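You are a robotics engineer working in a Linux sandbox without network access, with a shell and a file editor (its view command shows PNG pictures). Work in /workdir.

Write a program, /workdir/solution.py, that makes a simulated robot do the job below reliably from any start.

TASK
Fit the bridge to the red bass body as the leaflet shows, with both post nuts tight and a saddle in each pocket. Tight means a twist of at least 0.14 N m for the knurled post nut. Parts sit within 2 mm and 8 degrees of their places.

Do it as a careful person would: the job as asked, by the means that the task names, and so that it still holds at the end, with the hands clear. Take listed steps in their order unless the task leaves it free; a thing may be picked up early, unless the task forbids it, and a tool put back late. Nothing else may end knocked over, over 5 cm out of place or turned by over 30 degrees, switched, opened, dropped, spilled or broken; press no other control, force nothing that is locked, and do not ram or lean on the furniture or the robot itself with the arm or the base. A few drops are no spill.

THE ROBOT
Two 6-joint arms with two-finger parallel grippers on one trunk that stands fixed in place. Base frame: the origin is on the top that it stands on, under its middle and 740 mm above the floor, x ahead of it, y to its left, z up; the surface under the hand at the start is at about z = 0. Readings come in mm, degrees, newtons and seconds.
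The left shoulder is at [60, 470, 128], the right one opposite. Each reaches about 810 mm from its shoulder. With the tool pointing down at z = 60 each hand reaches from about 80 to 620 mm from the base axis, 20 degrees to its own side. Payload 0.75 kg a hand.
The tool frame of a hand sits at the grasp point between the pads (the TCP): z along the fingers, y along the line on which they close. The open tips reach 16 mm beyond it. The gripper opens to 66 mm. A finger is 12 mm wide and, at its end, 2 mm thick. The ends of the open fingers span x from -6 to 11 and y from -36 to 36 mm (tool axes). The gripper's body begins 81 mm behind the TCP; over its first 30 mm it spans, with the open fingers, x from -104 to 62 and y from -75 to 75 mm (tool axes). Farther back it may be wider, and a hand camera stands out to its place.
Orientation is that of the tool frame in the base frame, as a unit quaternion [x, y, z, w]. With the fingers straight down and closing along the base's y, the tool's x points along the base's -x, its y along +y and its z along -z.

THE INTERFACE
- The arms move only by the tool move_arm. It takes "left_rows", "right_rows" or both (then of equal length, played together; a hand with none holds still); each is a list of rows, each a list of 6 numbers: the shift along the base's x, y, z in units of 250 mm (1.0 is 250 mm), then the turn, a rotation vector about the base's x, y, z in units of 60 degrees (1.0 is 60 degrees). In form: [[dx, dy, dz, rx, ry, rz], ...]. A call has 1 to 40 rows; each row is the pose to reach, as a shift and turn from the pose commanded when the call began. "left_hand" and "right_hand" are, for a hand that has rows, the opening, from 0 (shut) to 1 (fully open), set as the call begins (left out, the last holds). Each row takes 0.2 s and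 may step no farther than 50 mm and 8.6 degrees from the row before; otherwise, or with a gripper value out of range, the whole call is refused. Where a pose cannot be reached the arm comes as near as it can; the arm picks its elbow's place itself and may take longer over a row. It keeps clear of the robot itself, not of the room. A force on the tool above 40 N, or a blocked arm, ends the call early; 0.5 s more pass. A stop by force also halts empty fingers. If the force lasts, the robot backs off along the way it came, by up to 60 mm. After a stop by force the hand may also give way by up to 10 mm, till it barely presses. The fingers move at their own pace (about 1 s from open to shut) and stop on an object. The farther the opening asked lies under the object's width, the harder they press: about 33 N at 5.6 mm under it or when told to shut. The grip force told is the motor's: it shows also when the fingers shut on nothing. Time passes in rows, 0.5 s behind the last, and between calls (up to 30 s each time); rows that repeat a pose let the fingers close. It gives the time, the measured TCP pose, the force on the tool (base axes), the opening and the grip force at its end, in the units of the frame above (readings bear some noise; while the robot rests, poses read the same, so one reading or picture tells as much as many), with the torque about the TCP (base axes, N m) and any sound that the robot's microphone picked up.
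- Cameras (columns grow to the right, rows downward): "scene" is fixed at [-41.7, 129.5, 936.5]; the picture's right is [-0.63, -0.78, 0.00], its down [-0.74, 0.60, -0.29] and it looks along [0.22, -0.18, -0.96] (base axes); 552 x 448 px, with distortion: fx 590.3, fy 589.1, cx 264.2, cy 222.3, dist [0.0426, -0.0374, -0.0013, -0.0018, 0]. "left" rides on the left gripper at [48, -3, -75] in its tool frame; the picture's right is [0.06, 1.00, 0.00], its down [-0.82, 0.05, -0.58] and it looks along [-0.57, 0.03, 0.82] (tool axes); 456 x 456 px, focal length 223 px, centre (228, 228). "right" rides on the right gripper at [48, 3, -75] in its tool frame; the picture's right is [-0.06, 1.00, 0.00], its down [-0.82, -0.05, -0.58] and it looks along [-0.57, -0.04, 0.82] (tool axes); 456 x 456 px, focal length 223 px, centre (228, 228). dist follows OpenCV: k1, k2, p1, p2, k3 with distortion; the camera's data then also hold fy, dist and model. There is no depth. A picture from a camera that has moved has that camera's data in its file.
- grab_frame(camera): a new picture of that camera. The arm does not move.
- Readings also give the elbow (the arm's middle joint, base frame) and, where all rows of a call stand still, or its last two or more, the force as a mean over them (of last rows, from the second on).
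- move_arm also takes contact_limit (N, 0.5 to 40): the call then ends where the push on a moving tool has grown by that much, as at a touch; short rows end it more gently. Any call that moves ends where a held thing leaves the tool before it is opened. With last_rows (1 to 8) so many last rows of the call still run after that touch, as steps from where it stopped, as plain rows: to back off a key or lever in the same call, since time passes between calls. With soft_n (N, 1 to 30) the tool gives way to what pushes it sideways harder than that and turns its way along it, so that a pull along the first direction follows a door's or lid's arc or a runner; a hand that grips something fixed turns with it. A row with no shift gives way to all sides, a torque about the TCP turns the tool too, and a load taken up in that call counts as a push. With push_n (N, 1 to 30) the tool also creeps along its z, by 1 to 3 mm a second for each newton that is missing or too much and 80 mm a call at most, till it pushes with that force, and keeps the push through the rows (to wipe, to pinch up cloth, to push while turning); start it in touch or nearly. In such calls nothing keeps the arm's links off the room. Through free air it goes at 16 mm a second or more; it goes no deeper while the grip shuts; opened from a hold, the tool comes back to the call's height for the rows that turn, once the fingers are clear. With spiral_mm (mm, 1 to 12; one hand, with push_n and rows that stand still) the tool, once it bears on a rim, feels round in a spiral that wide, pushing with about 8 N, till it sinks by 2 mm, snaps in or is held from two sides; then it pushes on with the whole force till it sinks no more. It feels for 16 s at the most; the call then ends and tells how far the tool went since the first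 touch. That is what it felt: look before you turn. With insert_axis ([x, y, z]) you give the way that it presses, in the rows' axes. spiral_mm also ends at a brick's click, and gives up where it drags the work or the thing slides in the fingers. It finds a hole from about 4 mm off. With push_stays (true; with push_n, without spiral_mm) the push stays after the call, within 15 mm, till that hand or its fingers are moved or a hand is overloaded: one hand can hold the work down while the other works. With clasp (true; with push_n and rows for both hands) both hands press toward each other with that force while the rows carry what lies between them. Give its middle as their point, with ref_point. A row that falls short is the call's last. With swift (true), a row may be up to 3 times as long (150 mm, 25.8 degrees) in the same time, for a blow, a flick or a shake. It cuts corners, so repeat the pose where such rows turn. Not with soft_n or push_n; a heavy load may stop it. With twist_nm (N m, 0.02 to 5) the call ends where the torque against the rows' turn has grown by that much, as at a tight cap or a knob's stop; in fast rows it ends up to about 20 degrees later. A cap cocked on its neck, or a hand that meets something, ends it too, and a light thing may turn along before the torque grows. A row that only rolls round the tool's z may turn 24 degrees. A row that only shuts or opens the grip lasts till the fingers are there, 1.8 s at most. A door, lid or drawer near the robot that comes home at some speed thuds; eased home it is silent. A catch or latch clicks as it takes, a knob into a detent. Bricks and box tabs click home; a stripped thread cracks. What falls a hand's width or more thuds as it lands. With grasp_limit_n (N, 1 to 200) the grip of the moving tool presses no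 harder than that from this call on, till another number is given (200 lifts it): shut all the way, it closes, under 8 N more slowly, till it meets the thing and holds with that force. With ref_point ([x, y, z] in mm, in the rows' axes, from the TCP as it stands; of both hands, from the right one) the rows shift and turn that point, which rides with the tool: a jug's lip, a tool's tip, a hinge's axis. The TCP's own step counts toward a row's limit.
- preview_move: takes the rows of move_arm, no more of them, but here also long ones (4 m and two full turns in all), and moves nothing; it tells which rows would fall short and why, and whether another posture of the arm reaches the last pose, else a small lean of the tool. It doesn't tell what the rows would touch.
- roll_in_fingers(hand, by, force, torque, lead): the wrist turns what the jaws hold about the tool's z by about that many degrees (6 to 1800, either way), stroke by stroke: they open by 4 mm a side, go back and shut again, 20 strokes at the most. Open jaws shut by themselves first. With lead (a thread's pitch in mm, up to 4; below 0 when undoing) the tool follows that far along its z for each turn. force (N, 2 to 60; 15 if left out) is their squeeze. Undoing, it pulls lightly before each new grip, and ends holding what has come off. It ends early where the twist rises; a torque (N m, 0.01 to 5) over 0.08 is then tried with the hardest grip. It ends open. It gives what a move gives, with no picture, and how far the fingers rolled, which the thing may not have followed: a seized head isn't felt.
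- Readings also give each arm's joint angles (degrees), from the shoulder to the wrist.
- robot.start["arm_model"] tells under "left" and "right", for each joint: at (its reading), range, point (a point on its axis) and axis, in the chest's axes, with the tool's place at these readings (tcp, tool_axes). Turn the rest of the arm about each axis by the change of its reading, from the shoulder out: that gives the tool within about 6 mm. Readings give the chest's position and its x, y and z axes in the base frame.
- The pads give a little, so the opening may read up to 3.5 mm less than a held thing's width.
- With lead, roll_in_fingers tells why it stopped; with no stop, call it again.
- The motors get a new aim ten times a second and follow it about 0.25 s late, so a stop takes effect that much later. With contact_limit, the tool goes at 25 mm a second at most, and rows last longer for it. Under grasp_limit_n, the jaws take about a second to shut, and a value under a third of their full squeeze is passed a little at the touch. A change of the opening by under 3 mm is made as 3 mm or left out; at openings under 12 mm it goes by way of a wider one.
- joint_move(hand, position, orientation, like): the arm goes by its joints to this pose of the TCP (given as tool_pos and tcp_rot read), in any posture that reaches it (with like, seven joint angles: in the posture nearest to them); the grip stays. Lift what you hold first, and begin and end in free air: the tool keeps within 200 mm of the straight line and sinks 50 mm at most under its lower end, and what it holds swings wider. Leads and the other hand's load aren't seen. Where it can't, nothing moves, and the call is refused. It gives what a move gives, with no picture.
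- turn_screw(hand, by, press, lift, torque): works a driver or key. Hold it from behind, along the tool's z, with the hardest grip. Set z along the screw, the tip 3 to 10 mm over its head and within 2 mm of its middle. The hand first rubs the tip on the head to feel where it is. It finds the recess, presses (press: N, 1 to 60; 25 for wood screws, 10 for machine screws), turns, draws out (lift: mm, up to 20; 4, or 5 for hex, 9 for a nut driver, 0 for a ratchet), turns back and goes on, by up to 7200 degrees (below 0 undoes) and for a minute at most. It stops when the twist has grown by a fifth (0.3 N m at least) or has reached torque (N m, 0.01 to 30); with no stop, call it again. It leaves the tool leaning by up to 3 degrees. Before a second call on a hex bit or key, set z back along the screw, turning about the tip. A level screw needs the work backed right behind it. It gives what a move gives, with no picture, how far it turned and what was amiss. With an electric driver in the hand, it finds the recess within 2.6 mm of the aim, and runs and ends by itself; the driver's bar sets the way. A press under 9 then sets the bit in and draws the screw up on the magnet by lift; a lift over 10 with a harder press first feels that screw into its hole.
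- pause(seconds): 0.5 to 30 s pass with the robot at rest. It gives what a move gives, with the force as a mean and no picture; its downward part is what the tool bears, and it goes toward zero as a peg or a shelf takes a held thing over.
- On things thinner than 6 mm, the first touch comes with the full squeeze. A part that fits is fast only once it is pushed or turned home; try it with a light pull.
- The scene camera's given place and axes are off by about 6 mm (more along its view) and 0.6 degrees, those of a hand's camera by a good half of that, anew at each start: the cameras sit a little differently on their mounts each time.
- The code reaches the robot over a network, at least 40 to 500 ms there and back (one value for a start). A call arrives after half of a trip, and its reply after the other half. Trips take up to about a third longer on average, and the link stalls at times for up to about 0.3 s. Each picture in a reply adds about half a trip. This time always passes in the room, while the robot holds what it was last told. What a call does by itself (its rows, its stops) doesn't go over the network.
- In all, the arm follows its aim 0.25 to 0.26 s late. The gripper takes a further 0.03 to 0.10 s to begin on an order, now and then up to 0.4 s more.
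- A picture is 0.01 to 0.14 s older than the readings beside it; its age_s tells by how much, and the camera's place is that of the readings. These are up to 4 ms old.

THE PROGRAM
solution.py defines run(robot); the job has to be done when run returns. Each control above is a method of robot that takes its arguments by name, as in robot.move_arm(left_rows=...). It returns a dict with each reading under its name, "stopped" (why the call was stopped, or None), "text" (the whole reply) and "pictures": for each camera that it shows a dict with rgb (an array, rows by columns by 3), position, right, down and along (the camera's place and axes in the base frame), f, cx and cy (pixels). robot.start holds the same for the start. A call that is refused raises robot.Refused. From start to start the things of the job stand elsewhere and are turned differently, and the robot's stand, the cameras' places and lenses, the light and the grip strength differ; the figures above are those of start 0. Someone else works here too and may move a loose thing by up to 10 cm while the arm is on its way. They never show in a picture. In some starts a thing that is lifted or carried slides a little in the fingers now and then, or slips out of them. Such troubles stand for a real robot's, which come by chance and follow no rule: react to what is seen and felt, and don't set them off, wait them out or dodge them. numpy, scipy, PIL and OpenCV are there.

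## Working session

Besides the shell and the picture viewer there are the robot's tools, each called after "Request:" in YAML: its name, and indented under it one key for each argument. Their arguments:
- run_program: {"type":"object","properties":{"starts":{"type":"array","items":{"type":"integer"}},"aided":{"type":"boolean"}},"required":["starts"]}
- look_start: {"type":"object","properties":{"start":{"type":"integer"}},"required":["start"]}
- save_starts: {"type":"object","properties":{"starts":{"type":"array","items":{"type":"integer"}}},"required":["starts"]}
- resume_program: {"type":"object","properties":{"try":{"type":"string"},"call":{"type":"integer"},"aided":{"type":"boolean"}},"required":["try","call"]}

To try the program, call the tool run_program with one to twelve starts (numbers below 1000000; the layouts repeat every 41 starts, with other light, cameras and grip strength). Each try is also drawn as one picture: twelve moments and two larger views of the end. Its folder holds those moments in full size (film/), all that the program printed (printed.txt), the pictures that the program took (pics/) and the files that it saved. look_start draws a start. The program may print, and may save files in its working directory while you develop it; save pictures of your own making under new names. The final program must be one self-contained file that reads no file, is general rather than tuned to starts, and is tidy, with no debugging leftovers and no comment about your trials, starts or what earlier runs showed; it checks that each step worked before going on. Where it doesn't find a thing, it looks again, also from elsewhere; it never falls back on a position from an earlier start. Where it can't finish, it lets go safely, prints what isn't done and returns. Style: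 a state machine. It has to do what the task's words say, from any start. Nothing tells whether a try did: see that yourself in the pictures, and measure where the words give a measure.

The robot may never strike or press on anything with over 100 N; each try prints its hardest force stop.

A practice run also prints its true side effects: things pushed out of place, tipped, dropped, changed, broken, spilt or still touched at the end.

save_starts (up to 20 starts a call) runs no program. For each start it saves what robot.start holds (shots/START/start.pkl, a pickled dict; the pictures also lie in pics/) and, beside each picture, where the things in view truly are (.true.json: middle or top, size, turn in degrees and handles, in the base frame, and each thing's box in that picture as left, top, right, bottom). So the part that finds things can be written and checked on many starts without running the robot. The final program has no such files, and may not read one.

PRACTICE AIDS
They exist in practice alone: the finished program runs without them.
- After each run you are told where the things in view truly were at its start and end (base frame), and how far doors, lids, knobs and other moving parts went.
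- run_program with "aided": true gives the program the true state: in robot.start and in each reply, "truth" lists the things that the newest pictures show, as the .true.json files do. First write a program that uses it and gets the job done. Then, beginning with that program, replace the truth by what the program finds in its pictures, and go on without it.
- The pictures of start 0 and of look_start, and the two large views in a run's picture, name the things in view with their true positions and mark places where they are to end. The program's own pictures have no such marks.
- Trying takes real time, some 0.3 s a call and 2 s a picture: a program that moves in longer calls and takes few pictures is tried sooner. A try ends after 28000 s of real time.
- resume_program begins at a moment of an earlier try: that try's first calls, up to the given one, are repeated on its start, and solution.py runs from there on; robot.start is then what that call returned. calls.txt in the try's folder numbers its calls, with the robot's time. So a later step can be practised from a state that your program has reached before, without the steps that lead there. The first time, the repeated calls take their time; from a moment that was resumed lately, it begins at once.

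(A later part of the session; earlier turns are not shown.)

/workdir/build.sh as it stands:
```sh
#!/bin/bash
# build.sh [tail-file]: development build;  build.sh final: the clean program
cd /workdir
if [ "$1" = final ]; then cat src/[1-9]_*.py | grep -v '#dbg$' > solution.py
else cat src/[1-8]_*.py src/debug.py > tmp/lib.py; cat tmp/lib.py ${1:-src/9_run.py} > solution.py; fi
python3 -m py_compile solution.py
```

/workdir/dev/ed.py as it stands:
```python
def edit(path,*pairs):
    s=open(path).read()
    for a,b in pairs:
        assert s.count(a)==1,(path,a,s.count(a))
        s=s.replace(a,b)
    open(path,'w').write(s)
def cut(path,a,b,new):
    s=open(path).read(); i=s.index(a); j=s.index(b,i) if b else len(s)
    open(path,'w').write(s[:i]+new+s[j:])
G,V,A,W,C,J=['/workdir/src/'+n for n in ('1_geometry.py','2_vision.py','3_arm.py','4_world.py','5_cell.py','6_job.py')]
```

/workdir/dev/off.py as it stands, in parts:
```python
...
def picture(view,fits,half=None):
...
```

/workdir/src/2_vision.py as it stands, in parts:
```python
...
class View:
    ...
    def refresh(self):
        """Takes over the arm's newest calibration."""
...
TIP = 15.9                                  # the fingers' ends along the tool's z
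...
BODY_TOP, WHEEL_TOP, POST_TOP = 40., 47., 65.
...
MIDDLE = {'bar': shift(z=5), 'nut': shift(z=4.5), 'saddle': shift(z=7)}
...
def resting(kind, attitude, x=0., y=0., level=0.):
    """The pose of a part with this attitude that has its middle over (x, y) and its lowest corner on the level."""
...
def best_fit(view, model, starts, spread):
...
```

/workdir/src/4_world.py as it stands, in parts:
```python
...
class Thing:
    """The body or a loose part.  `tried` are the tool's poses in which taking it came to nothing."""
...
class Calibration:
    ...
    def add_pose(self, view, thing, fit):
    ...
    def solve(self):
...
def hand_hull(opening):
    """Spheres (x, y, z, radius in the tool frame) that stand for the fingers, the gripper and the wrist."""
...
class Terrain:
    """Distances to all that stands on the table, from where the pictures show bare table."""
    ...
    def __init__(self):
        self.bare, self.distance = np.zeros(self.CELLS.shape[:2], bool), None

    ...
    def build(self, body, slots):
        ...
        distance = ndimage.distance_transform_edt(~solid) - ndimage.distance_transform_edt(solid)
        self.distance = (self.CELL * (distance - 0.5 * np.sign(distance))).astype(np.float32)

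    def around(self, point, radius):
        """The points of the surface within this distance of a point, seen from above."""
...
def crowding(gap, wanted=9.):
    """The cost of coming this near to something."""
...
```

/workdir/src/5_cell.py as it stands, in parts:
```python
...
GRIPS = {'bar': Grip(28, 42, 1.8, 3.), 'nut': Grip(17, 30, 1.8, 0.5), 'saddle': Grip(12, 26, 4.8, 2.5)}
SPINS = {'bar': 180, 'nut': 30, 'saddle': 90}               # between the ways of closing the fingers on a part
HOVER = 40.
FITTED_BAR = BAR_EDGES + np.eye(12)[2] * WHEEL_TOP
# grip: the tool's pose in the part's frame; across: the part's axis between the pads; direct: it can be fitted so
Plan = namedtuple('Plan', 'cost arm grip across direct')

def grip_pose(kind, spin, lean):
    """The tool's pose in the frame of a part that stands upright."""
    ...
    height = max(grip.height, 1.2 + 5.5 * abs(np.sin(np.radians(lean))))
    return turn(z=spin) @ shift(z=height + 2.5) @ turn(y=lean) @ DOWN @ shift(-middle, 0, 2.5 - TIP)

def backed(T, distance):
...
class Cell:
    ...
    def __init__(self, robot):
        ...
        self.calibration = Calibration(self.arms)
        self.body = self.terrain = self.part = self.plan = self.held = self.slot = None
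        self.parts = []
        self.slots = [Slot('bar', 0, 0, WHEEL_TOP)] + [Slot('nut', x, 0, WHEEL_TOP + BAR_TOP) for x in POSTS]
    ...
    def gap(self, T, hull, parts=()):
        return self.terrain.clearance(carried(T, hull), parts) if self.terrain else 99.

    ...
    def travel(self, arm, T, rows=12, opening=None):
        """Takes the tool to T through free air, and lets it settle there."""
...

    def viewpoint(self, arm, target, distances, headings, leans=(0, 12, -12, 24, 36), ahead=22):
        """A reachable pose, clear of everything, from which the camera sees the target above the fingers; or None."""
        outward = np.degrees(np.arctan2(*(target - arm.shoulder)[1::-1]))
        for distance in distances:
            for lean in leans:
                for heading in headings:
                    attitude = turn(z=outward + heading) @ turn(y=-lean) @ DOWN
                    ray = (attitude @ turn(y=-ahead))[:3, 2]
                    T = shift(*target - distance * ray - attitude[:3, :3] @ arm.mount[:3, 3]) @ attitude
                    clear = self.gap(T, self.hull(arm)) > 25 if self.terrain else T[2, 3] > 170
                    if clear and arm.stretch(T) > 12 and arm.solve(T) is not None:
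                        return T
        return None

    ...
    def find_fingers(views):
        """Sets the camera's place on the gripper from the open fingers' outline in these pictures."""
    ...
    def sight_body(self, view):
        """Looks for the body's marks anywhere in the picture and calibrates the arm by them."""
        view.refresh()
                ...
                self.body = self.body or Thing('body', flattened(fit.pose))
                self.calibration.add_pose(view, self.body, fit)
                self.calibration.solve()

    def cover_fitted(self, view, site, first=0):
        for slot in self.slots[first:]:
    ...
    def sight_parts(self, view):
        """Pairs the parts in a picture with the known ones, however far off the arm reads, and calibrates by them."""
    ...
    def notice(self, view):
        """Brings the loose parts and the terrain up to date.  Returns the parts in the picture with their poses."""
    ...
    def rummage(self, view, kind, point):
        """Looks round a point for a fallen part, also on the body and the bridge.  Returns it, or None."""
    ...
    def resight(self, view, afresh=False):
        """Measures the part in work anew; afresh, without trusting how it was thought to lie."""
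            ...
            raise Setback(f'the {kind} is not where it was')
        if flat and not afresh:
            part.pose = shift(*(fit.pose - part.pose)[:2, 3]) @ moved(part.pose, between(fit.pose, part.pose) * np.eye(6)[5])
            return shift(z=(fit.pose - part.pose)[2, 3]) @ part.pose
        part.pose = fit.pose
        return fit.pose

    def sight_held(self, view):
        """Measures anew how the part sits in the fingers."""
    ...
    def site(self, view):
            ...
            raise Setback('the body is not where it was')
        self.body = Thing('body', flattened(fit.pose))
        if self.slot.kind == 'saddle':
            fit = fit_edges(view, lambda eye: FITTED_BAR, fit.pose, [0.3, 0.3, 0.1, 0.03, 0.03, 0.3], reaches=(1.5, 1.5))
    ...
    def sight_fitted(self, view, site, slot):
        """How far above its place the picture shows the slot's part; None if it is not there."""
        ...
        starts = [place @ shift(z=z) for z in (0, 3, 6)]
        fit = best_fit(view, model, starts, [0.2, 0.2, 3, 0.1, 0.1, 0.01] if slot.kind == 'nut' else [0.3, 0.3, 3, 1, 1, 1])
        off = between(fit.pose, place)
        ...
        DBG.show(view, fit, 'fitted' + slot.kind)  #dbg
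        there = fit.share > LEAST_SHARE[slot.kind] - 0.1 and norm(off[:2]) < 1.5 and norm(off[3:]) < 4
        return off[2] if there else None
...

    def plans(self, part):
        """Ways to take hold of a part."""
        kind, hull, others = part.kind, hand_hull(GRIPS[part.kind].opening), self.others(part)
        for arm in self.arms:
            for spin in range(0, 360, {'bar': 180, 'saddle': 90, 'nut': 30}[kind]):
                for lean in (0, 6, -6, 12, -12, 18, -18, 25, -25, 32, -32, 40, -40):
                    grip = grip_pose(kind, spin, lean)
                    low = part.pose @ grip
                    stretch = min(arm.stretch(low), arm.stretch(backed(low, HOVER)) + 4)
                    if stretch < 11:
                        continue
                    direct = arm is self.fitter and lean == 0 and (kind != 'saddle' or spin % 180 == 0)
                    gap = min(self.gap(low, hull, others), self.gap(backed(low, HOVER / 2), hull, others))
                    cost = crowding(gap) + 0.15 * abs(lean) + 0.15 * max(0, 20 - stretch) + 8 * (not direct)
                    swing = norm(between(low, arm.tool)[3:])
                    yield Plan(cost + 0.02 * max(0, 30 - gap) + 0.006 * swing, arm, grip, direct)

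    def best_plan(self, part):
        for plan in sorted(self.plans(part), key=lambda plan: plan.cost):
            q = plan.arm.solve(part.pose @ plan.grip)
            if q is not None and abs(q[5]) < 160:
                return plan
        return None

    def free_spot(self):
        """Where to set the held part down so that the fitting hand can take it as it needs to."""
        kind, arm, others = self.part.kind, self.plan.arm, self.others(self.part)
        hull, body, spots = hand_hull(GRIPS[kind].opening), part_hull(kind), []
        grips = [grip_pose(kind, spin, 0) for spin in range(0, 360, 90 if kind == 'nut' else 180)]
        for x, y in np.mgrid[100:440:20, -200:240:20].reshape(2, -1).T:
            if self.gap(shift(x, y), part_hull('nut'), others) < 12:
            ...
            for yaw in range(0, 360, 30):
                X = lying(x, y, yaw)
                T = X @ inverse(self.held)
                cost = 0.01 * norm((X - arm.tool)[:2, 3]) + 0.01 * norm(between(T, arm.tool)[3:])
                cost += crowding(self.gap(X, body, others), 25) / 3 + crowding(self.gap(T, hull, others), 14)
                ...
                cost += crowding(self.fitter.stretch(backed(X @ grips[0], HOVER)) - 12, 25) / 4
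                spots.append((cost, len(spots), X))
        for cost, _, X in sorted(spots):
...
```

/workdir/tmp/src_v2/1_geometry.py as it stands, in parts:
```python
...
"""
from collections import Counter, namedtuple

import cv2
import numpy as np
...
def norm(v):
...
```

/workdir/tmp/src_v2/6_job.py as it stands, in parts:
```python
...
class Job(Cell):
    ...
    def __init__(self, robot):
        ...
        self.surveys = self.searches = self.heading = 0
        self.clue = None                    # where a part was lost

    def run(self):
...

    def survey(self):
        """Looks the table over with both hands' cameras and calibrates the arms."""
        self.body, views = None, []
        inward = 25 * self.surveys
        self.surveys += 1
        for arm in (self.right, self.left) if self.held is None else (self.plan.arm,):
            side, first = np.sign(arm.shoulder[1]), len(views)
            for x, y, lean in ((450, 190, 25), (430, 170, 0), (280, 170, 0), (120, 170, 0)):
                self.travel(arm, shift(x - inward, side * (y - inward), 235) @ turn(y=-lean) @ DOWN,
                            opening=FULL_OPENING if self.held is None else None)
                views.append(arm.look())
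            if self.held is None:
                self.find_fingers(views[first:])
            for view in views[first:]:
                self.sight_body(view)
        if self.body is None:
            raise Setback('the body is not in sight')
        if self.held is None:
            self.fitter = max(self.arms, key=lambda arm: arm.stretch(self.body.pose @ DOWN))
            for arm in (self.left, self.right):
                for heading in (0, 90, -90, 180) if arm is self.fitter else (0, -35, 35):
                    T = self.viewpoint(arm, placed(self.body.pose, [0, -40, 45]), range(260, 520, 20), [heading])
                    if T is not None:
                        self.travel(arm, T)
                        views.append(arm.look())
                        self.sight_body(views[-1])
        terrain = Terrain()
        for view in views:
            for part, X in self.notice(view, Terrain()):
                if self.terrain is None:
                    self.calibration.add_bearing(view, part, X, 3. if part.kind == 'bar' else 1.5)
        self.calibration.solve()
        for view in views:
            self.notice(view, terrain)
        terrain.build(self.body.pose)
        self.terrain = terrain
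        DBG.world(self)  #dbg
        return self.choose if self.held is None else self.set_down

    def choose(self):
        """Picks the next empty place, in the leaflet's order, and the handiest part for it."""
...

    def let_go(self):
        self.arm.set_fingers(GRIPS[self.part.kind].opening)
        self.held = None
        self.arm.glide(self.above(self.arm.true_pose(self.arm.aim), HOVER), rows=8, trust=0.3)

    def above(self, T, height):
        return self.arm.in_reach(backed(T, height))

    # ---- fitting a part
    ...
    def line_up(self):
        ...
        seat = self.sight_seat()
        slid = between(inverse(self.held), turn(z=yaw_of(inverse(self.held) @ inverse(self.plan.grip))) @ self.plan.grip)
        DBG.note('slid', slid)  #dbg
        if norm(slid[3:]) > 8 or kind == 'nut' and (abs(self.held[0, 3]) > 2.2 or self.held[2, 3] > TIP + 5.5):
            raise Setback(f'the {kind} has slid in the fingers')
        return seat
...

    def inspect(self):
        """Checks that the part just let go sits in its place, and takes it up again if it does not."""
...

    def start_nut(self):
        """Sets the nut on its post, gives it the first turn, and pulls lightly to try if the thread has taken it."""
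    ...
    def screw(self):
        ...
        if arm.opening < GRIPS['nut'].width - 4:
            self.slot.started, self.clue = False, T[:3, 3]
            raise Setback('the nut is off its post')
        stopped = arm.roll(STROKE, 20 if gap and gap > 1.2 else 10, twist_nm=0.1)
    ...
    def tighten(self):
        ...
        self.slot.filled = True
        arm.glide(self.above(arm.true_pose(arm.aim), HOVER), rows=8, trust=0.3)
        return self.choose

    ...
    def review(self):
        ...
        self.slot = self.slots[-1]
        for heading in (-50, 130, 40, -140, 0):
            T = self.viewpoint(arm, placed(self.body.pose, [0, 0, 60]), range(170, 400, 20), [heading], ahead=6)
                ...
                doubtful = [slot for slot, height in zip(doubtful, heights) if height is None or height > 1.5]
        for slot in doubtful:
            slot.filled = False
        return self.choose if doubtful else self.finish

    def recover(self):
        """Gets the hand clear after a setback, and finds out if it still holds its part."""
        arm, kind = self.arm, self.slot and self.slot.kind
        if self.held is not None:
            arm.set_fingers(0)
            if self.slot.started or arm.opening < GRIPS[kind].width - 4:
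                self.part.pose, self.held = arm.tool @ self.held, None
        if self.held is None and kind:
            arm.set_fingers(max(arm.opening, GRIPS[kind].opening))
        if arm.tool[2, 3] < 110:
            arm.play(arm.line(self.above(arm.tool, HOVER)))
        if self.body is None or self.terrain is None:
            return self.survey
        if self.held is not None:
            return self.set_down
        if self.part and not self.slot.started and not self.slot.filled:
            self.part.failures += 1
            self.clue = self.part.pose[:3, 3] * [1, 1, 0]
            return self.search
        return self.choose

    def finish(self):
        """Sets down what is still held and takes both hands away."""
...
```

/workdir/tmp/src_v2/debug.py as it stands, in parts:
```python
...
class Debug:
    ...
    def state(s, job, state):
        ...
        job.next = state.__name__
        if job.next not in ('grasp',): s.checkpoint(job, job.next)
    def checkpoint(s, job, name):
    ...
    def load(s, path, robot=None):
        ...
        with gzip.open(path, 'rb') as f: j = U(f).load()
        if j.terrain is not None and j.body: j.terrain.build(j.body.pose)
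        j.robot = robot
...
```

```bash
cd /workdir; python3 - <<'E'
exec(open('dev/ed.py').read())
edit(C,('''        if flat and not afresh:
            part.pose = shift(*(fit.pose - part.pose)[:2, 3]) @ moved(part.pose, between(fit.pose, part.pose) * np.eye(6)[5])
            return shift(z=(fit.pose - part.pose)[2, 3]) @ part.pose
        part.pose = fit.pose
        return fit.pose
''','''        if afresh or not flat:
            part.pose = fit.pose
            return fit.pose
        change = between(fit.pose, part.pose)
        part.pose = moved(part.pose, change * [1, 1, 0, 0, 0, 1])
        return shift(z=change[2]) @ part.pose
'''),
("def grip_pose(kind, spin, lean):","def grip_pose(kind, lean):"),
("return turn(z=spin) @ shift(z=height + 2.5)","return shift(z=height + 2.5)"),
("        there = fit.share > LEAST_SHARE[slot.kind] - 0.1 and","        there = fit.share > (0.3 if slot.kind == 'nut' else 0.55) and"),
("best_fit(view, model, starts, [0.2, 0.2, 3, 0.1, 0.1, 0.01] if slot.kind == 'nut' else [0.3, 0.3, 3, 1, 1, 1])","best_fit(view, model, starts, [0.2, 0.2, 3, 0.1, 0.1, 0.01] if slot.kind == 'nut' else [0.3, 0.3, 3, 1, 1, 1])"),
("grips = [grip_pose(kind, spin, 0) for spin in","grips = [turn(z=spin) @ grip_pose(kind, 0) for spin in"),
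('''        for x, y in np.mgrid[100:440:20''','''        lean = np.degrees(np.arctan2(self.held[0, 2], -self.held[2, 2]))
        righted = resting(kind, pose(axes=rotation((np.clip(lean, -40, 40) - lean) * self.held[1, :3])))
        for x, y in np.mgrid[100:440:20'''),
('''                X = lying(x, y, yaw)
                T = X @ inverse(self.held)
''','''                X = lying(x, y, yaw)
                T = X @ righted @ inverse(self.held)
'''),
("spots.append((cost, len(spots), X))","spots.append((cost, len(spots), X @ righted))"),
('"""Where to set the held part down so that the fitting hand can take it as it needs to."""','"""Where to set the held part down, as near upright as the hand can lean, for the fitting hand to take it."""'),
("        self.body = Thing('body', flattened(fit.pose))\n        if self.slot.kind","        self.body = Thing('body', flattened(fit.pose))\n        if self.slot.kind"),
("if self.terrain else 99.","if self.terrain.built else 99."),
("> 25 if self.terrain else T[2, 3] > 170","> 25 if self.terrain.built else T[2, 3] > 170"),
("        self.body = self.terrain = self.part = self.plan = self.held = self.slot = None\n        self.parts = []","        self.body = self.part = self.plan = self.held = self.slot = None\n        self.terrain, self.parts = Terrain(), []"),
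)
cut(C,"    def plans(self, part):","    def best_plan",'''    def plans(self, part):
        """Ways to take hold of a part."""
        kind, hull, others = part.kind, hand_hull(GRIPS[part.kind].opening), self.others(part)
        for spin in range(0, 360, SPINS[kind]):
            across = rotation([0, 0, spin])[:, 1]
            x, y, slope = part.pose[:3, :3] @ across
            upright = shift(*part.middle) @ turn(z=np.degrees(np.arctan2(-x, y))) @ inverse(MIDDLE[kind])
            for lean, arm in product(LEANS if abs(slope) < 0.5 else (), self.arms):
                low = upright @ grip_pose(kind, lean)
                stretch = min(arm.stretch(low), arm.stretch(backed(low, HOVER)) + 4)
                if stretch < 11:
                    continue
                grip = inverse(part.pose) @ low
                askew = 180 - tilt_of(grip)
                direct = arm is self.fitter and askew < 4 and (kind != 'saddle' or spin % 180 == 0)
                gap = min(self.gap(low, hull, others), self.gap(backed(low, HOVER / 2), hull, others))
                cost = crowding(gap) + 0.02 * max(0, 30 - gap) + 0.15 * abs(lean) + 0.15 * max(0, 20 - stretch)
                cost += 8 * (not direct) + 0.5 * max(0, askew - 55) + 20 * abs(slope)
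                cost += 0.006 * norm(between(low, arm.tool)[3:])
                cost += sum(6 if norm(between(low, T)[3:]) < 15 else 2 for T in part.tried)
                yield Plan(cost, arm, grip, across, direct)

''')
edit(C,("HOVER = 40.\n","LEANS = (0, 6, -6, 12, -12, 18, -18, 25, -25, 32, -32, 40, -40)\nHOVER = 40.\n"))
edit(G,("from collections import Counter, namedtuple\n","from collections import Counter, namedtuple\nfrom itertools import product\n"))
edit(W,("self.bare, self.distance = np.zeros(self.CELLS.shape[:2], bool), None","self.bare, self.built = np.zeros(self.CELLS.shape[:2], bool), False\n        self.height = self.distance = None"),
("        self.distance = (self.CELL * (distance - 0.5 * np.sign(distance))).astype(np.float32)","        self.distance, self.built = (self.CELL * (distance - 0.5 * np.sign(distance))).astype(np.float32), True"))
cut(J,"    def survey(self):","    def let_go(self):",'''    def survey(self):
        """Looks the table over with both hands' cameras, calibrates the arms, and maps what stands about."""
        self.body, self.parts, views = None, [], {arm: [] for arm in self.arms}
        inward = 25 * self.surveys
        self.surveys += 1
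        for arm in (self.right, self.left) if self.held is None else (self.arm,):
            side = np.sign(arm.shoulder[1])
            for x, y, lean in ((450, 190, 25), (430, 170, 0), (280, 170, 0), (120, 170, 0)):
                self.travel(arm, shift(x - inward, side * (y - inward), 235) @ turn(y=-lean) @ DOWN,
                            opening=FULL_OPENING if self.held is None else None)
                views[arm].append(arm.look())
            if self.held is None:
                self.find_fingers(views[arm])
            for view in views[arm]:
                self.sight_body(view)
        if self.body is None:
            raise Setback('the body is not in sight')
        if self.held is None:
            helper, self.fitter = sorted(self.arms, key=lambda arm: arm.stretch(self.body.pose @ DOWN))
            middle = placed(self.body.pose, [0, -40, 45])
            for arm, headings in ((self.fitter, (0, 90, -90, 180)), (helper, (0, -35, 35))):
                views[arm] += [self.sight_body(view) for view in self.views_of(arm, middle, headings, range(260, 380, 20))]
                if arm is helper and self.parts:
                    nearest = sorted((part.middle for part in self.parts), key=lambda p: norm(p - helper.shoulder))
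                    views[arm] += self.views_of(arm, np.mean(nearest[:3], axis=0), (0, 90, -90), range(260, 420, 20))
                for view in views[arm][::-1]:
                    self.sight_parts(view)
        self.terrain = Terrain()
        for arm in self.arms:
            if sum(sighting.arm is arm for sighting in self.calibration.sightings) > 3:
                for view in views[arm]:
                    self.notice(view)
        self.terrain.build(self.body.pose, self.slots)
        DBG.world(self)  #dbg
        return self.choose if self.held is None else self.set_down

    def views_of(self, arm, target, headings, distances, ahead=22):
        """Pictures of a target from those of these sides that the arm can reach."""
        for heading in headings:
            T = self.viewpoint(arm, target, distances, heading, ahead)
            if T is not None:
                self.travel(arm, T, opening=FULL_OPENING)
                yield arm.look()

    def choose(self):
        """Picks the next empty place, in the leaflet's order, and the handiest part for it."""
        self.part, self.slot = None, next((slot for slot in self.slots if not slot.filled), None)
        self.terrain.build(self.body.pose, self.slots)
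        if self.slot is None:
            return self.review
        if self.slot.started:
            return self.screw
        plans = {part: self.best_plan(part) for part in self.parts if part.kind == self.slot.kind}
        costs = {part: plan.cost + 8 * len(part.tried) - 60 * part.fallen for part, plan in plans.items() if plan}
        if not costs:
            return self.search
        self.part = min(costs, key=costs.get)
        return self.approach

    def nearer_arm(self, target):
        return max(self.arms, key=lambda arm: min(0, 540 - norm(target - arm.shoulder)) + 40 * (arm is self.arm))

    def retrace(self):
        """Looks round the place where the part in work was lost."""
        kind, place, known = self.part.kind, self.part.middle, self.others(self.part)
        place[2] = self.terrain.around(place, 20)[:, 2].clip(0, POST_TOP).mean()
        for heading, distance in ((0, 270), (0, 180), (90, 180), (-90, 180), (180, 180), (30, 200), (-30, 200)):
            for view in self.views_of(self.nearer_arm(place), place, [heading], range(distance, 420, 20), ahead=12):
                found = [part for part, _ in self.notice(view) if part.kind == kind and part not in known]
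                if not found and distance < 250:
                    found = [part for part in [self.rummage(view, kind, place)] if part]
                for part in found:
                    part.fallen = self.part.fallen
                if found:
                    return self.choose
        self.parts = self.others(self.part)
        return self.choose

    def search(self):
        """Looks all over the table and the body for a part of the kind wanted."""
        self.searches += 1
        kind, site = self.slot.kind, self.body.pose[:3, 3]
        targets = [np.array([x, y, 0.]) for x in (60, 220, 380, 540) for y in (-320, -160, 0, 160, 320)]
        targets.sort(key=lambda target: norm(target - site - [100, 170, 0]))
        for target in targets + [placed(self.body.pose, [0, y, BODY_TOP]) for y in (0, 0, -120)]:
            self.heading = wrapped(self.heading + 70, 170)
            distances = range(200 if target[2] else 260, 520, 40)
            for view in islice(self.views_of(self.nearer_arm(target), target, (self.heading, 0), distances, 14), 1):
                found = [part for part, _ in self.notice(view) if part.kind == kind and not part.tried]
                if found or target[2] and self.rummage(view, kind, target):
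                    self.searches = 0
                    return self.choose
        return self.choose

    # ---- fetching a part

    def approach(self):
        """Hovers over the part until a close look has settled how to take it."""
        for attempt in range(6):
            plan = self.best_plan(self.part)
            if plan is None:
                raise Setback(f'the {self.part.kind} is out of reach')
            DBG.note('plan', self.part.kind, plan.arm.side, round(plan.cost, 1), plan.direct, between(self.part.pose @ plan.grip, DOWN))  #dbg
            self.plan, hover = plan, backed(self.part.pose @ plan.grip, HOVER)
            off = between(hover, plan.arm.tool)
            if attempt and norm(off[:3]) < 12 and norm(off[3:]) < 10:
                return self.grasp
            self.travel(plan.arm, hover, opening=GRIPS[self.part.kind].opening)
            view = plan.arm.look()
            self.resight(view, afresh=True)
            for slot in self.slots:
                near = norm((self.body.pose @ slot.pose - self.part.pose)[:3, 3]) < 6
                if near and slot.kind == self.part.kind != 'nut' and not slot.filled and self.sits(view, slot):
                    self.parts, slot.filled = self.others(self.part), True
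                    return self.choose
        raise Setback(f'the {self.part.kind} does not stay put')

    def grasp(self):
        """Steers the fingers down round the part, shuts them and lifts it."""
        arm, grip, kind = self.arm, self.plan.grip, self.part.kind
        arm.glide(backed(self.part.pose @ grip, 14), rows=20, trust=0.5)
        X = self.resight(arm.look())
        for attempt in range(4):
            arm.land(X @ grip, np.array([0.8, 0.8, 0.8, 1, 1, 1]), 3)
            X = self.resight(arm.look())
            off = between(inverse(arm.tool) @ X @ grip, np.eye(4))
            DBG.note('grasp off', off)  #dbg
            if (np.abs(off) < (1 + 0.3 * attempt) * np.array([0.9, 1.5, 1.1, 3, 3, 3])).all():
                break
        else:
            raise Setback(f'the fingers do not get round the {kind}')
        middle = inverse(arm.tool) @ X @ MIDDLE[kind]
        squaring = np.degrees(np.cross(middle[:3, :3] @ self.plan.across, [0, 1, 0]))
        arm.set_fingers(0)
        if not -2.5 < arm.opening - GRIPS[kind].width < 1.8:
            raise Setback(f'the fingers did not shut on the {kind}')
        self.held = moved(middle, np.r_[0, -middle[1, 3], 0, squaring]) @ inverse(MIDDLE[kind])
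        self.parts = self.others(self.part)
        arm.glide(arm.in_reach(backed(arm.tool, HOVER)), rows=8, trust=0.3)
        self.sight_held(arm.look())
        if not self.plan.direct:
            return self.set_down
        return {'bar': self.fit_bar, 'nut': self.start_nut, 'saddle': self.fit_saddle}[kind]

    def set_down(self):
        """Sets the held part down where the fitting hand can take it."""
        arm, X = self.arm, self.free_spot()
        self.travel(arm, shift(z=25) @ X @ inverse(self.held))
        self.sight_held(arm.look())
        arm.glide(shift(z=4) @ X @ inverse(self.held), rows=20, trust=0.5)
        arm.glide(shift(z=-0.5) @ X @ inverse(self.held), trust=0)
        self.part = Thing(self.part.kind, flattened(arm.tool @ self.held))
        self.part.fallen = tilt_of(X) > 3
        self.parts.append(self.part)
        self.let_go()
        return self.approach

''')
edit(J,('''        self.arm.glide(self.above(self.arm.true_pose(self.arm.aim), HOVER), rows=8, trust=0.3)

    def above(self, T, height):
        return self.arm.in_reach(backed(T, height))
''','''        self.withdraw()

    def withdraw(self):
        self.arm.glide(self.arm.in_reach(backed(self.arm.true_pose(self.arm.aim), HOVER)), rows=8, trust=0.3)
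'''),
('''        slid = between(inverse(self.held), turn(z=yaw_of(inverse(self.held) @ inverse(self.plan.grip))) @ self.plan.grip)
        DBG.note('slid', slid)  #dbg
        if norm(slid[3:]) > 8 or kind == 'nut' and (abs(self.held[0, 3]) > 2.2 or self.held[2, 3] > TIP + 5.5):
''','''        if tilt_of(self.held) < 170 or kind == 'nut' and (abs(self.held[0, 3]) > 2.5 or self.held[2, 3] > TIP + 6.5):
'''),
("        arm.glide(self.above(arm.true_pose(arm.aim), HOVER), rows=8, trust=0.3)\n","        self.withdraw()\n"),
("            self.slot.started, self.clue = False, T[:3, 3]\n","            self.slot.started, self.part = False, Thing('nut', self.body.pose @ self.slot.pose)\n            self.part.fallen = True\n"),
("        self.clue = None                    # where a part was lost\n",""),
)
cut(J,"    def inspect(self):","    def start_nut",'''    def sits(self, view, slot):
        view.refresh()
        height = self.sight_fitted(view, self.site(view), slot)
        return height is not None and height < 1.5

    def inspect(self):
        """Checks that the part just let go sits in its place."""
        self.part.pose, self.part.fallen = self.body.pose @ self.slot.pose, True
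        if not self.sits(self.fitter.look(), self.slot):
            raise Setback(f'the {self.slot.kind} does not sit in its place')
        self.slot.filled = True
        return self.choose

''')
cut(J,"        for heading in (-50, 130","        for slot in doubtful:",'''        for view in self.views_of(arm, placed(self.body.pose, [0, 0, 60]), (-50, 130, 40, -140, 0), range(170, 400, 20), 6):
            doubtful = [slot for slot in doubtful if not self.sits(view, slot)]
            if not doubtful:
                return self.finish
''')
edit(J,("        return self.choose if doubtful else self.finish\n","        return self.choose\n"))
cut(J,"    def recover(self):","    def finish",'''    def recover(self):
        """Gets the hand clear after a setback, and finds out if it still holds its part."""
        arm, part = self.arm, self.part
        if self.held is not None:
            arm.set_fingers(0)
            if self.slot.started or arm.opening < GRIPS[part.kind].width - 4:
                part.pose, part.fallen, self.held = arm.tool @ self.held, True, None
        elif part in self.parts:
            part.tried.append(arm.tool)
        if self.held is None and self.slot:
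            arm.set_fingers(max(arm.opening, GRIPS[self.slot.kind].opening))
        if arm.tool[2, 3] < 110:
            arm.play(arm.line(arm.in_reach(backed(arm.tool, HOVER))))
        if self.body is None or not self.terrain.built:
            return self.survey
        if self.held is not None:
            return self.set_down
        return self.retrace if part and not self.slot.started else self.choose

''')
edit(G,("import product","import islice, product"))
edit(C,('''    def viewpoint(self, arm, target, distances, headings, leans=(0, 12, -12, 24, 36), ahead=22):''','''    def viewpoint(self, arm, target, distances, heading, ahead):'''),
('''        for distance in distances:
            for lean in leans:
                for heading in headings:
                    attitude = turn(z=outward + heading) @ turn(y=-lean) @ DOWN
                    ray = (attitude @ turn(y=-ahead))[:3, 2]
                    T = shift(*target - distance * ray - attitude[:3, :3] @ arm.mount[:3, 3]) @ attitude
                    clear = self.gap(T, self.hull(arm)) > 25 if self.terrain.built else T[2, 3] > 170
                    if clear and arm.stretch(T) > 12 and arm.solve(T) is not None:
                        return T
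''','''        for distance, lean in product(distances, (0, 12, -12, 24, 36)):
            attitude = turn(z=outward + heading) @ turn(y=-lean) @ DOWN
            ray = (attitude @ turn(y=-ahead))[:3, 2]
            T = shift(*target - distance * ray - attitude[:3, :3] @ arm.mount[:3, 3]) @ attitude
            clear = self.gap(T, hand_hull(FULL_OPENING)) > 25 and T[2, 3] > (60 if self.terrain.built else 170)
            if clear and arm.stretch(T) > 12 and arm.solve(T) is not None:
                return T
'''),
('''                self.calibration.add_pose(view, self.body, fit)
                self.calibration.solve()
''','''                self.calibration.add_pose(view, self.body, fit)
                self.calibration.solve()
        return view
'''),
('"""Looks for the body\'s marks anywhere in the picture and calibrates the arm by them."""','"""Looks for the body\'s marks anywhere in the picture and calibrates the arm by them.  Returns the picture."""'))
edit('/workdir/src/debug.py',("if j.terrain is not None and j.body: j.terrain.build(j.body.pose)","if j.terrain.built and j.body: j.terrain.build(j.body.pose, j.slots)"),
("        if job.next not in ('grasp',): s.checkpoint(job, job.next)","        s.checkpoint(job, job.next)"))
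E
./build.sh dev/run.py; grep -n "box(" src/*.py; for s in 0 9 34; do grep "fitted \(saddle\|bar\)\|tight \|turned\|pressed" runs/024_start$s/trace.txt | cut -c1-150; done | head -70
```

```text
#77 fitted bar 227 0.92 [ 0.29  0.09 -0.19  0.01 -0.33  0.  ] ('TRUE', [283.0, -89.0, 52.0], -90.0, 0)
#115 pressed [-0.46  0.18  3.98 -0.04  0.08  0.08]
#117 turned [-0.47  0.46  3.27] pulled [-0.55 -0.44  0.11 -0.58  0.43 -0.12] 16.7
#160 tight 8.087433502964853 [0.36, -0.1, -0.01] ('TRUE', [330.0, -89.0, 62.0], 36.0, 0)
#161 tight 15.815886231871792 [0.28, -0.02, 0.15] ('TRUE', [330.0, -89.0, 62.0], 35.0, 0)
#198 pressed [ 0.07 -0.5   6.09  0.16  0.26 -0.07]
#200 turned [-0.08 -1.09  4.14] pulled [-2.67 -1.59  0.08 -0.89 -0.02  0.23] 16.6
#255 tight -3.8756159130887107 [0.0, -0.17, -0.1] ('TRUE', [227.0, -92.0, 62.0], 53.0, 0)
#256 tight 2.7097685215659206 [0.25, -0.16, 0.28] ('TRUE', [227.0, -92.0, 62.0], 53.0, 0)
#260 tight route 18.5 15.0
#280 pressed [ 0.4  -0.45  0.27  0.36 -0.09 -0.23]
#283 fitted saddle 67 0.96 [ 0.09  0.14 -0.61 -0.29  0.36  0.24] ('TRUE', [305.0, -93.0, 60.0], -88.0, 0)
#304 pressed [ 0.41  0.61  1.94  0.28 -0.13  0.1 ]
#307 fitted saddle 70 1.0 [-0.02 -0.   -0.89  0.59 -0.22 -0.33] ('TRUE', [286.0, -92.0, 60.0], -89.0, 0)
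#339 pressed [ 0.94  0.34  1.95  0.22 -0.24  0.01]
#342 fitted saddle 67 0.96 [ 0.05 -0.03 -0.9   0.57  0.27 -0.6 ] ('TRUE', [267.0, -90.0, 60.0], 91.0, 0)
#369 pressed [ 0.08 -0.27  1.31  0.12 -0.14  0.  ]
#372 fitted saddle 66 0.94 [ 0.15  0.16 -0.78  0.12 -0.14 -0.08] ('TRUE', [248.0, -88.0, 60.0], -89.0, 0)
#374 fitted bar 162 0.75 [-0.24 -0.    0.37 -0.07 -0.02 -0.05] ('TRUE', [327.0, -90.0, 62.0], 36.0, 0)
#374 fitted saddle 70 1.0 [-0.01  0.02 -1.43 -0.04  0.24  0.24] ('TRUE', [327.0, -90.0, 62.0], 36.0, 0)
#374 fitted saddle 69 0.99 [-0.02 -0.05 -3.38 -0.22 -0.13  0.54] ('TRUE', [327.0, -90.0, 62.0], 36.0, 0)
#374 fitted saddle 52 1.0 [-0.27 -0.06 -2.22  0.13 -0.64  0.22] ('TRUE', [327.0, -90.0, 62.0], 36.0, 0)
#374 fitted saddle 68 0.97 [-0.18  0.01  0.05  0.26  0.84  0.29] ('TRUE', [327.0, -90.0, 62.0], 36.0, 0)
#67 fitted bar 233 0.94 [ 0.14  0.19 -0.16  0.06 -0.23 -0.07] ('TRUE', [383.0, 11.0, 52.0], -90.0, 0)
#90 pressed [-0.98  0.8   5.98 -3.62 -3.19  0.07]
#92 turned [-1.59  0.8   4.68] pulled [-2.33  1.47 -0.01  0.47  0.33  0.  ] 16.5
#172 tight -2.5238138281785085 [-0.18, 0.03, -0.03] ('TRUE', [426.0, 15.0, 62.0], 22.0, 0)
#173 tight -9.916628051692204 [0.03, -0.08, 0.17] ('TRUE', [426.0, 15.0, 62.0], 22.0, 0)
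#195 pressed [-0.43  1.68  4.21  0.22  0.19  0.01]
#197 turned [-1.11  1.65  3.77] pulled [-0.81  1.46  0.25  0.14  0.93 -0.06] 16.5
#228 tight -28.848974824384566 [0.01, 0.11, 0.08] ('TRUE', [323.0, 15.0, 66.0], -75.0, 0)
#228 tight -28.848974824384566 [0.01, 0.11, 0.08] ('TRUE', [323.0, 15.0, 66.0], -75.0, 0)
#272 tight -26.96013835428425 [-0.28, -0.12, 0.16] ('TRUE', [323.0, 15.0, 62.0], -102.0, 0)
#272 tight -26.96013835428425 [-0.28, -0.12, 0.16] ('TRUE', [323.0, 15.0, 62.0], -102.0, 0)
#296 tight -24.897142115936916 [0.18, 0.26, -0.03] ('TRUE', [323.0, 15.0, 62.0], -100.0, 0)
#297 tight -32.02438665177304 [0.19, 0.23, 0.26] ('TRUE', [323.0, 15.0, 62.0], -103.0, 0)
#320 pressed [ 0.2   0.56 -0.24 -0.03 -0.16  0.07]
#323 fitted saddle 63 0.9 [ 0.09  0.02 -1.11 -0.01  0.27  0.47] ('TRUE', [423.0, 18.0, 62.0], 23.0, 0)
#351 pressed [-0.42  0.39  0.03  0.14 -0.13  0.01]
#354 fitted saddle 65 0.93 [ 0.16 -0.03 -0.7   0.    0.53  0.71] ('TRUE', [383.0, 16.0, 60.0], 93.0, 0)
#379 pressed [ 0.46  0.18 -1.15 -0.15 -0.25  0.17]
#382 fitted saddle 64 0.91 [-0.05 -0.01 -0.35 -0.28 -0.28  0.58] ('TRUE', [364.0, 18.0, 60.0], 92.0, 0)
#405 pressed [-0.11  0.79  1.87 -0.12 -0.2   0.15]
#408 fitted saddle 68 0.97 [-0.02  0.    0.22 -0.16 -0.19  0.42] ('TRUE', [345.0, 19.0, 60.0], 92.0, 0)
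#410 fitted bar 168 0.68 [-0.12 -0.03  0.27 -0.35 -0.19  0.06] ('TRUE', [383.0, 16.0, 60.0], 93.0, 0)
#410 fitted saddle 77 0.97 [-0.03 -0.23 -1.5   0.86  0.2   0.9 ] ('TRUE', [383.0, 16.0, 60.0], 93.0, 0)
#410 fitted saddle 70 1.0 [ 0.04 -0.09 -1.59  0.9   0.19  0.31] ('TRUE', [383.0, 16.0, 60.0], 93.0, 0)
#410 fitted saddle 69 0.87 [-0.17 -0.06 -2.08  0.61 -0.44  0.14] ('TRUE', [383.0, 16.0, 60.0], 93.0, 0)
#410 fitted saddle 76 0.96 [-0.14 -0.1  -2.33  0.71  0.24  0.26] ('TRUE', [383.0, 16.0, 60.0], 93.0, 0)
#57 fitted bar 223 0.9 [ 0.36 -0.21 -0.39  0.51 -0.26 -0.11] ('TRUE', [383.0, -240.0, 52.0], 90.0, 0)
#91 pressed [ 0.42 -0.5   4.92  0.02 -0.   -0.27]
#93 turned [ 0.23 -0.8   4.14] pulled [-1.78  0.16  0.52 -0.11  0.57 -0.01] 16.6
#138 tight 27.00416510786493 [0.21, -0.21, 0.0] ('TRUE', [431.0, -240.0, 62.0], 56.0, 0)
#139 tight 34.95587647309799 [0.32, -0.2, 0.09] ('TRUE', [431.0, -240.0, 62.0], 56.0, 0)
#267 pressed [-0.99 -0.25  4.71 -0.05  0.18  0.17]
#269 turned [-0.64 -0.4   3.55] pulled [-2.02 -1.15  0.39 -0.62  0.45 -0.02] 16.6
#318 tight 24.12334931704701 [0.01, 0.1, -0.11] ('TRUE', [325.0, -243.0, 62.0], -24.0, 0)
#319 tight 31.642782196873124 [0.16, 0.06, 0.14] ('TRUE', [325.0, -243.0, 62.0], -24.0, 0)
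#341 pressed [ 0.2  -0.03  0.43 -0.01 -0.01 -0.12]
#344 fitted saddle 70 1.0 [ 0.02  0.06 -1.55 -0.52  0.27  0.1 ] ('TRUE', [403.0, -244.0, 60.0], -89.0, 0)
#364 pressed [ 0.58  0.47  1.74  0.09 -0.1  -0.08]
#367 fitted saddle 70 1.0 [ 0.09 -0.11 -0.6   0.6   0.68 -0.37] ('TRUE', [385.0, -243.0, 60.0], -89.0, 0)
#387 pressed [ 0.74 -0.55  1.42  0.04 -0.05 -0.08]
#390 fitted saddle 64 0.91 [ 0.14 -0.01 -0.75 -0.23 -0.02 -0.33] ('TRUE', [365.0, -241.0, 60.0], 91.0, 0)
#433 pressed [ 0.83  0.21  1.58  0.04 -0.17 -0.13]
#436 fitted saddle 66 0.94 [ 0.01  0.04 -0.82 -0.03  0.26  0.06] ('TRUE', [346.0, -239.0, 60.0], -88.0, 0)
#438 fitted bar 159 0.7 [-0.13 -0.    0.05 -0.13  0.01 -0.02] ('TRUE', [403.0, -244.0, 60.0], -89.0, 0)
#438 fitted saddle 77 0.97 [-0.01  0.02 -1.8   0.06  0.04 -0.56] ('TRUE', [403.0, -244.0, 60.0], -89.0, 0)
#438 fitted saddle 75 0.95 [-0.21  0.03  0.81 -0.16 -0.06 -0.69] ('TRUE', [403.0, -244.0, 60.0], -89.0, 0)
#438 fitted saddle 52 1.0 [-0.29  0.2   1.17 -0.47 -0.86  0.11] ('TRUE', [403.0, -244.0, 60.0], -89.0, 0)
```

```bash
cd /workdir; cat > tmp/t.py <<'E'
import pickle,numpy as np
for st in (0,9,17,34):
    s,L,_=pickle.load(open('/workdir/runs/024_start%d/log.pkl'%st,'rb'))
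    h='left' if st==9 else 'right'
    print(st,'grip',[np.median([o[a+'_gripper_force'] for n,k,o in L if a+'_width' in o and o[a+'_gripper_force']>10] or [0]) for a in ('left','right')])
    out=[]
    for i,(n,k,o) in enumerate(L):
        if k.get('twist_nm')==0.18 or (k.get('twist_nm') and o['stopped']):
            def nut(o):
                T=o['truth']; c=np.array(o[h+'_tool_pos']); b=[t['yaw'] for t in T if t['name']=='bridge bar']; t=min([t for t in T if 'nut' in t['name']],key=lambda t:np.linalg.norm(t['centre']-c)); return t['yaw'],t['centre'][2],b
            print('  ',i+1,k['twist_nm'],bool(o['stopped']),nut(L[i-1][2]),nut(o),nut(L[i+1][2]),'q6',L[i-1][2][h+'_joint angles'][6],o[h+'_joint angles'][6],'w',o[h+'_width'])
s,L,_=pickle.load(open('/workdir/runs/023_start23/log.pkl','rb')); print(23,np.median([o['right_gripper_force'] for n,k,o in L if 'right_width' in o and o['right_gripper_force']>10]))
E
python3 tmp/t.py
```

```text
0 grip [np.float64(32.9), np.float64(33.0)]
   153 0.1 True (-164.0, 62.0, [-90.0]) (45.0, 62.0, [-90.0]) (45.0, 62.0, [-90.0]) q6 -168.1 -9.2 w 16.4
   160 0.18 True (45.0, 62.0, [-90.0]) (36.0, 62.0, [-90.0]) (35.0, 62.0, [-90.0]) q6 -2.2 8.1 w 16.6
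   248 0.1 True (-88.0, 62.0, [-89.0]) (53.0, 62.0, [-89.0]) (53.0, 62.0, [-89.0]) q6 -168.1 53.8 w 16.4
   255 0.18 True (53.0, 62.0, [-89.0]) (53.0, 62.0, [-89.0]) (53.0, 62.0, [-89.0]) q6 -4.9 -3.9 w 16.6
9 grip [np.float64(33.0), np.float64(0.0)]
   159 0.1 True (-28.0, 62.0, [-88.0]) (22.0, 62.0, [-88.0]) (22.0, 62.0, [-88.0]) q6 167.5 -147.1 w 16.5
   172 0.18 True (22.0, 62.0, [-88.0]) (22.0, 62.0, [-88.0]) (22.0, 62.0, [-88.0]) q6 3.6 -2.5 w 16.5
   219 0.1 True (8.0, 66.0, [-88.0]) (-45.0, 66.0, [-88.0]) (-45.0, 66.0, [-88.0]) q6 167.8 115.7 w 16.5
   228 0.18 False (-45.0, 66.0, [-88.0]) (-75.0, 66.0, [-88.0]) (-75.0, 66.0, [-88.0]) q6 0.5 -28.8 w 16.5
   265 0.1 True (26.0, 62.0, [-88.0]) (-100.0, 62.0, [-88.0]) (-100.0, 62.0, [-88.0]) q6 167.5 37.7 w 16.5
   272 0.18 False (-100.0, 62.0, [-88.0]) (-102.0, 62.0, [-88.0]) (-102.0, 62.0, [-88.0]) q6 2.2 -27.0 w 16.5
   283 0.1 True (-102.0, 62.0, [-88.0]) (-94.0, 62.0, [-88.0]) (-94.0, 62.0, [-88.0]) q6 170.7 167.4 w 16.5
   296 0.18 True (-94.0, 62.0, [-88.0]) (-100.0, 62.0, [-88.0]) (-103.0, 62.0, [-88.0]) q6 2.0 -24.9 w 16.5
17 grip [np.float64(0.0), np.float64(32.9)]
34 grip [np.float64(26.1), np.float64(26.0)]
   129 0.1 True (-145.0, 62.0, [90.0]) (56.0, 62.0, [90.0]) (57.0, 62.0, [90.0]) q6 -167.8 -8.2 w 16.6
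   138 0.18 True (57.0, 62.0, [90.0]) (56.0, 62.0, [90.0]) (56.0, 62.0, [90.0]) q6 -2.1 27.0 w 16.6
   311 0.1 True (141.0, 62.0, [92.0]) (-23.0, 62.0, [92.0]) (-23.0, 62.0, [92.0]) q6 -167.6 -0.9 w 17.0
   318 0.18 True (-23.0, 62.0, [92.0]) (-24.0, 62.0, [92.0]) (-24.0, 62.0, [92.0]) q6 -1.2 24.0 w 16.6
23 33.1
```

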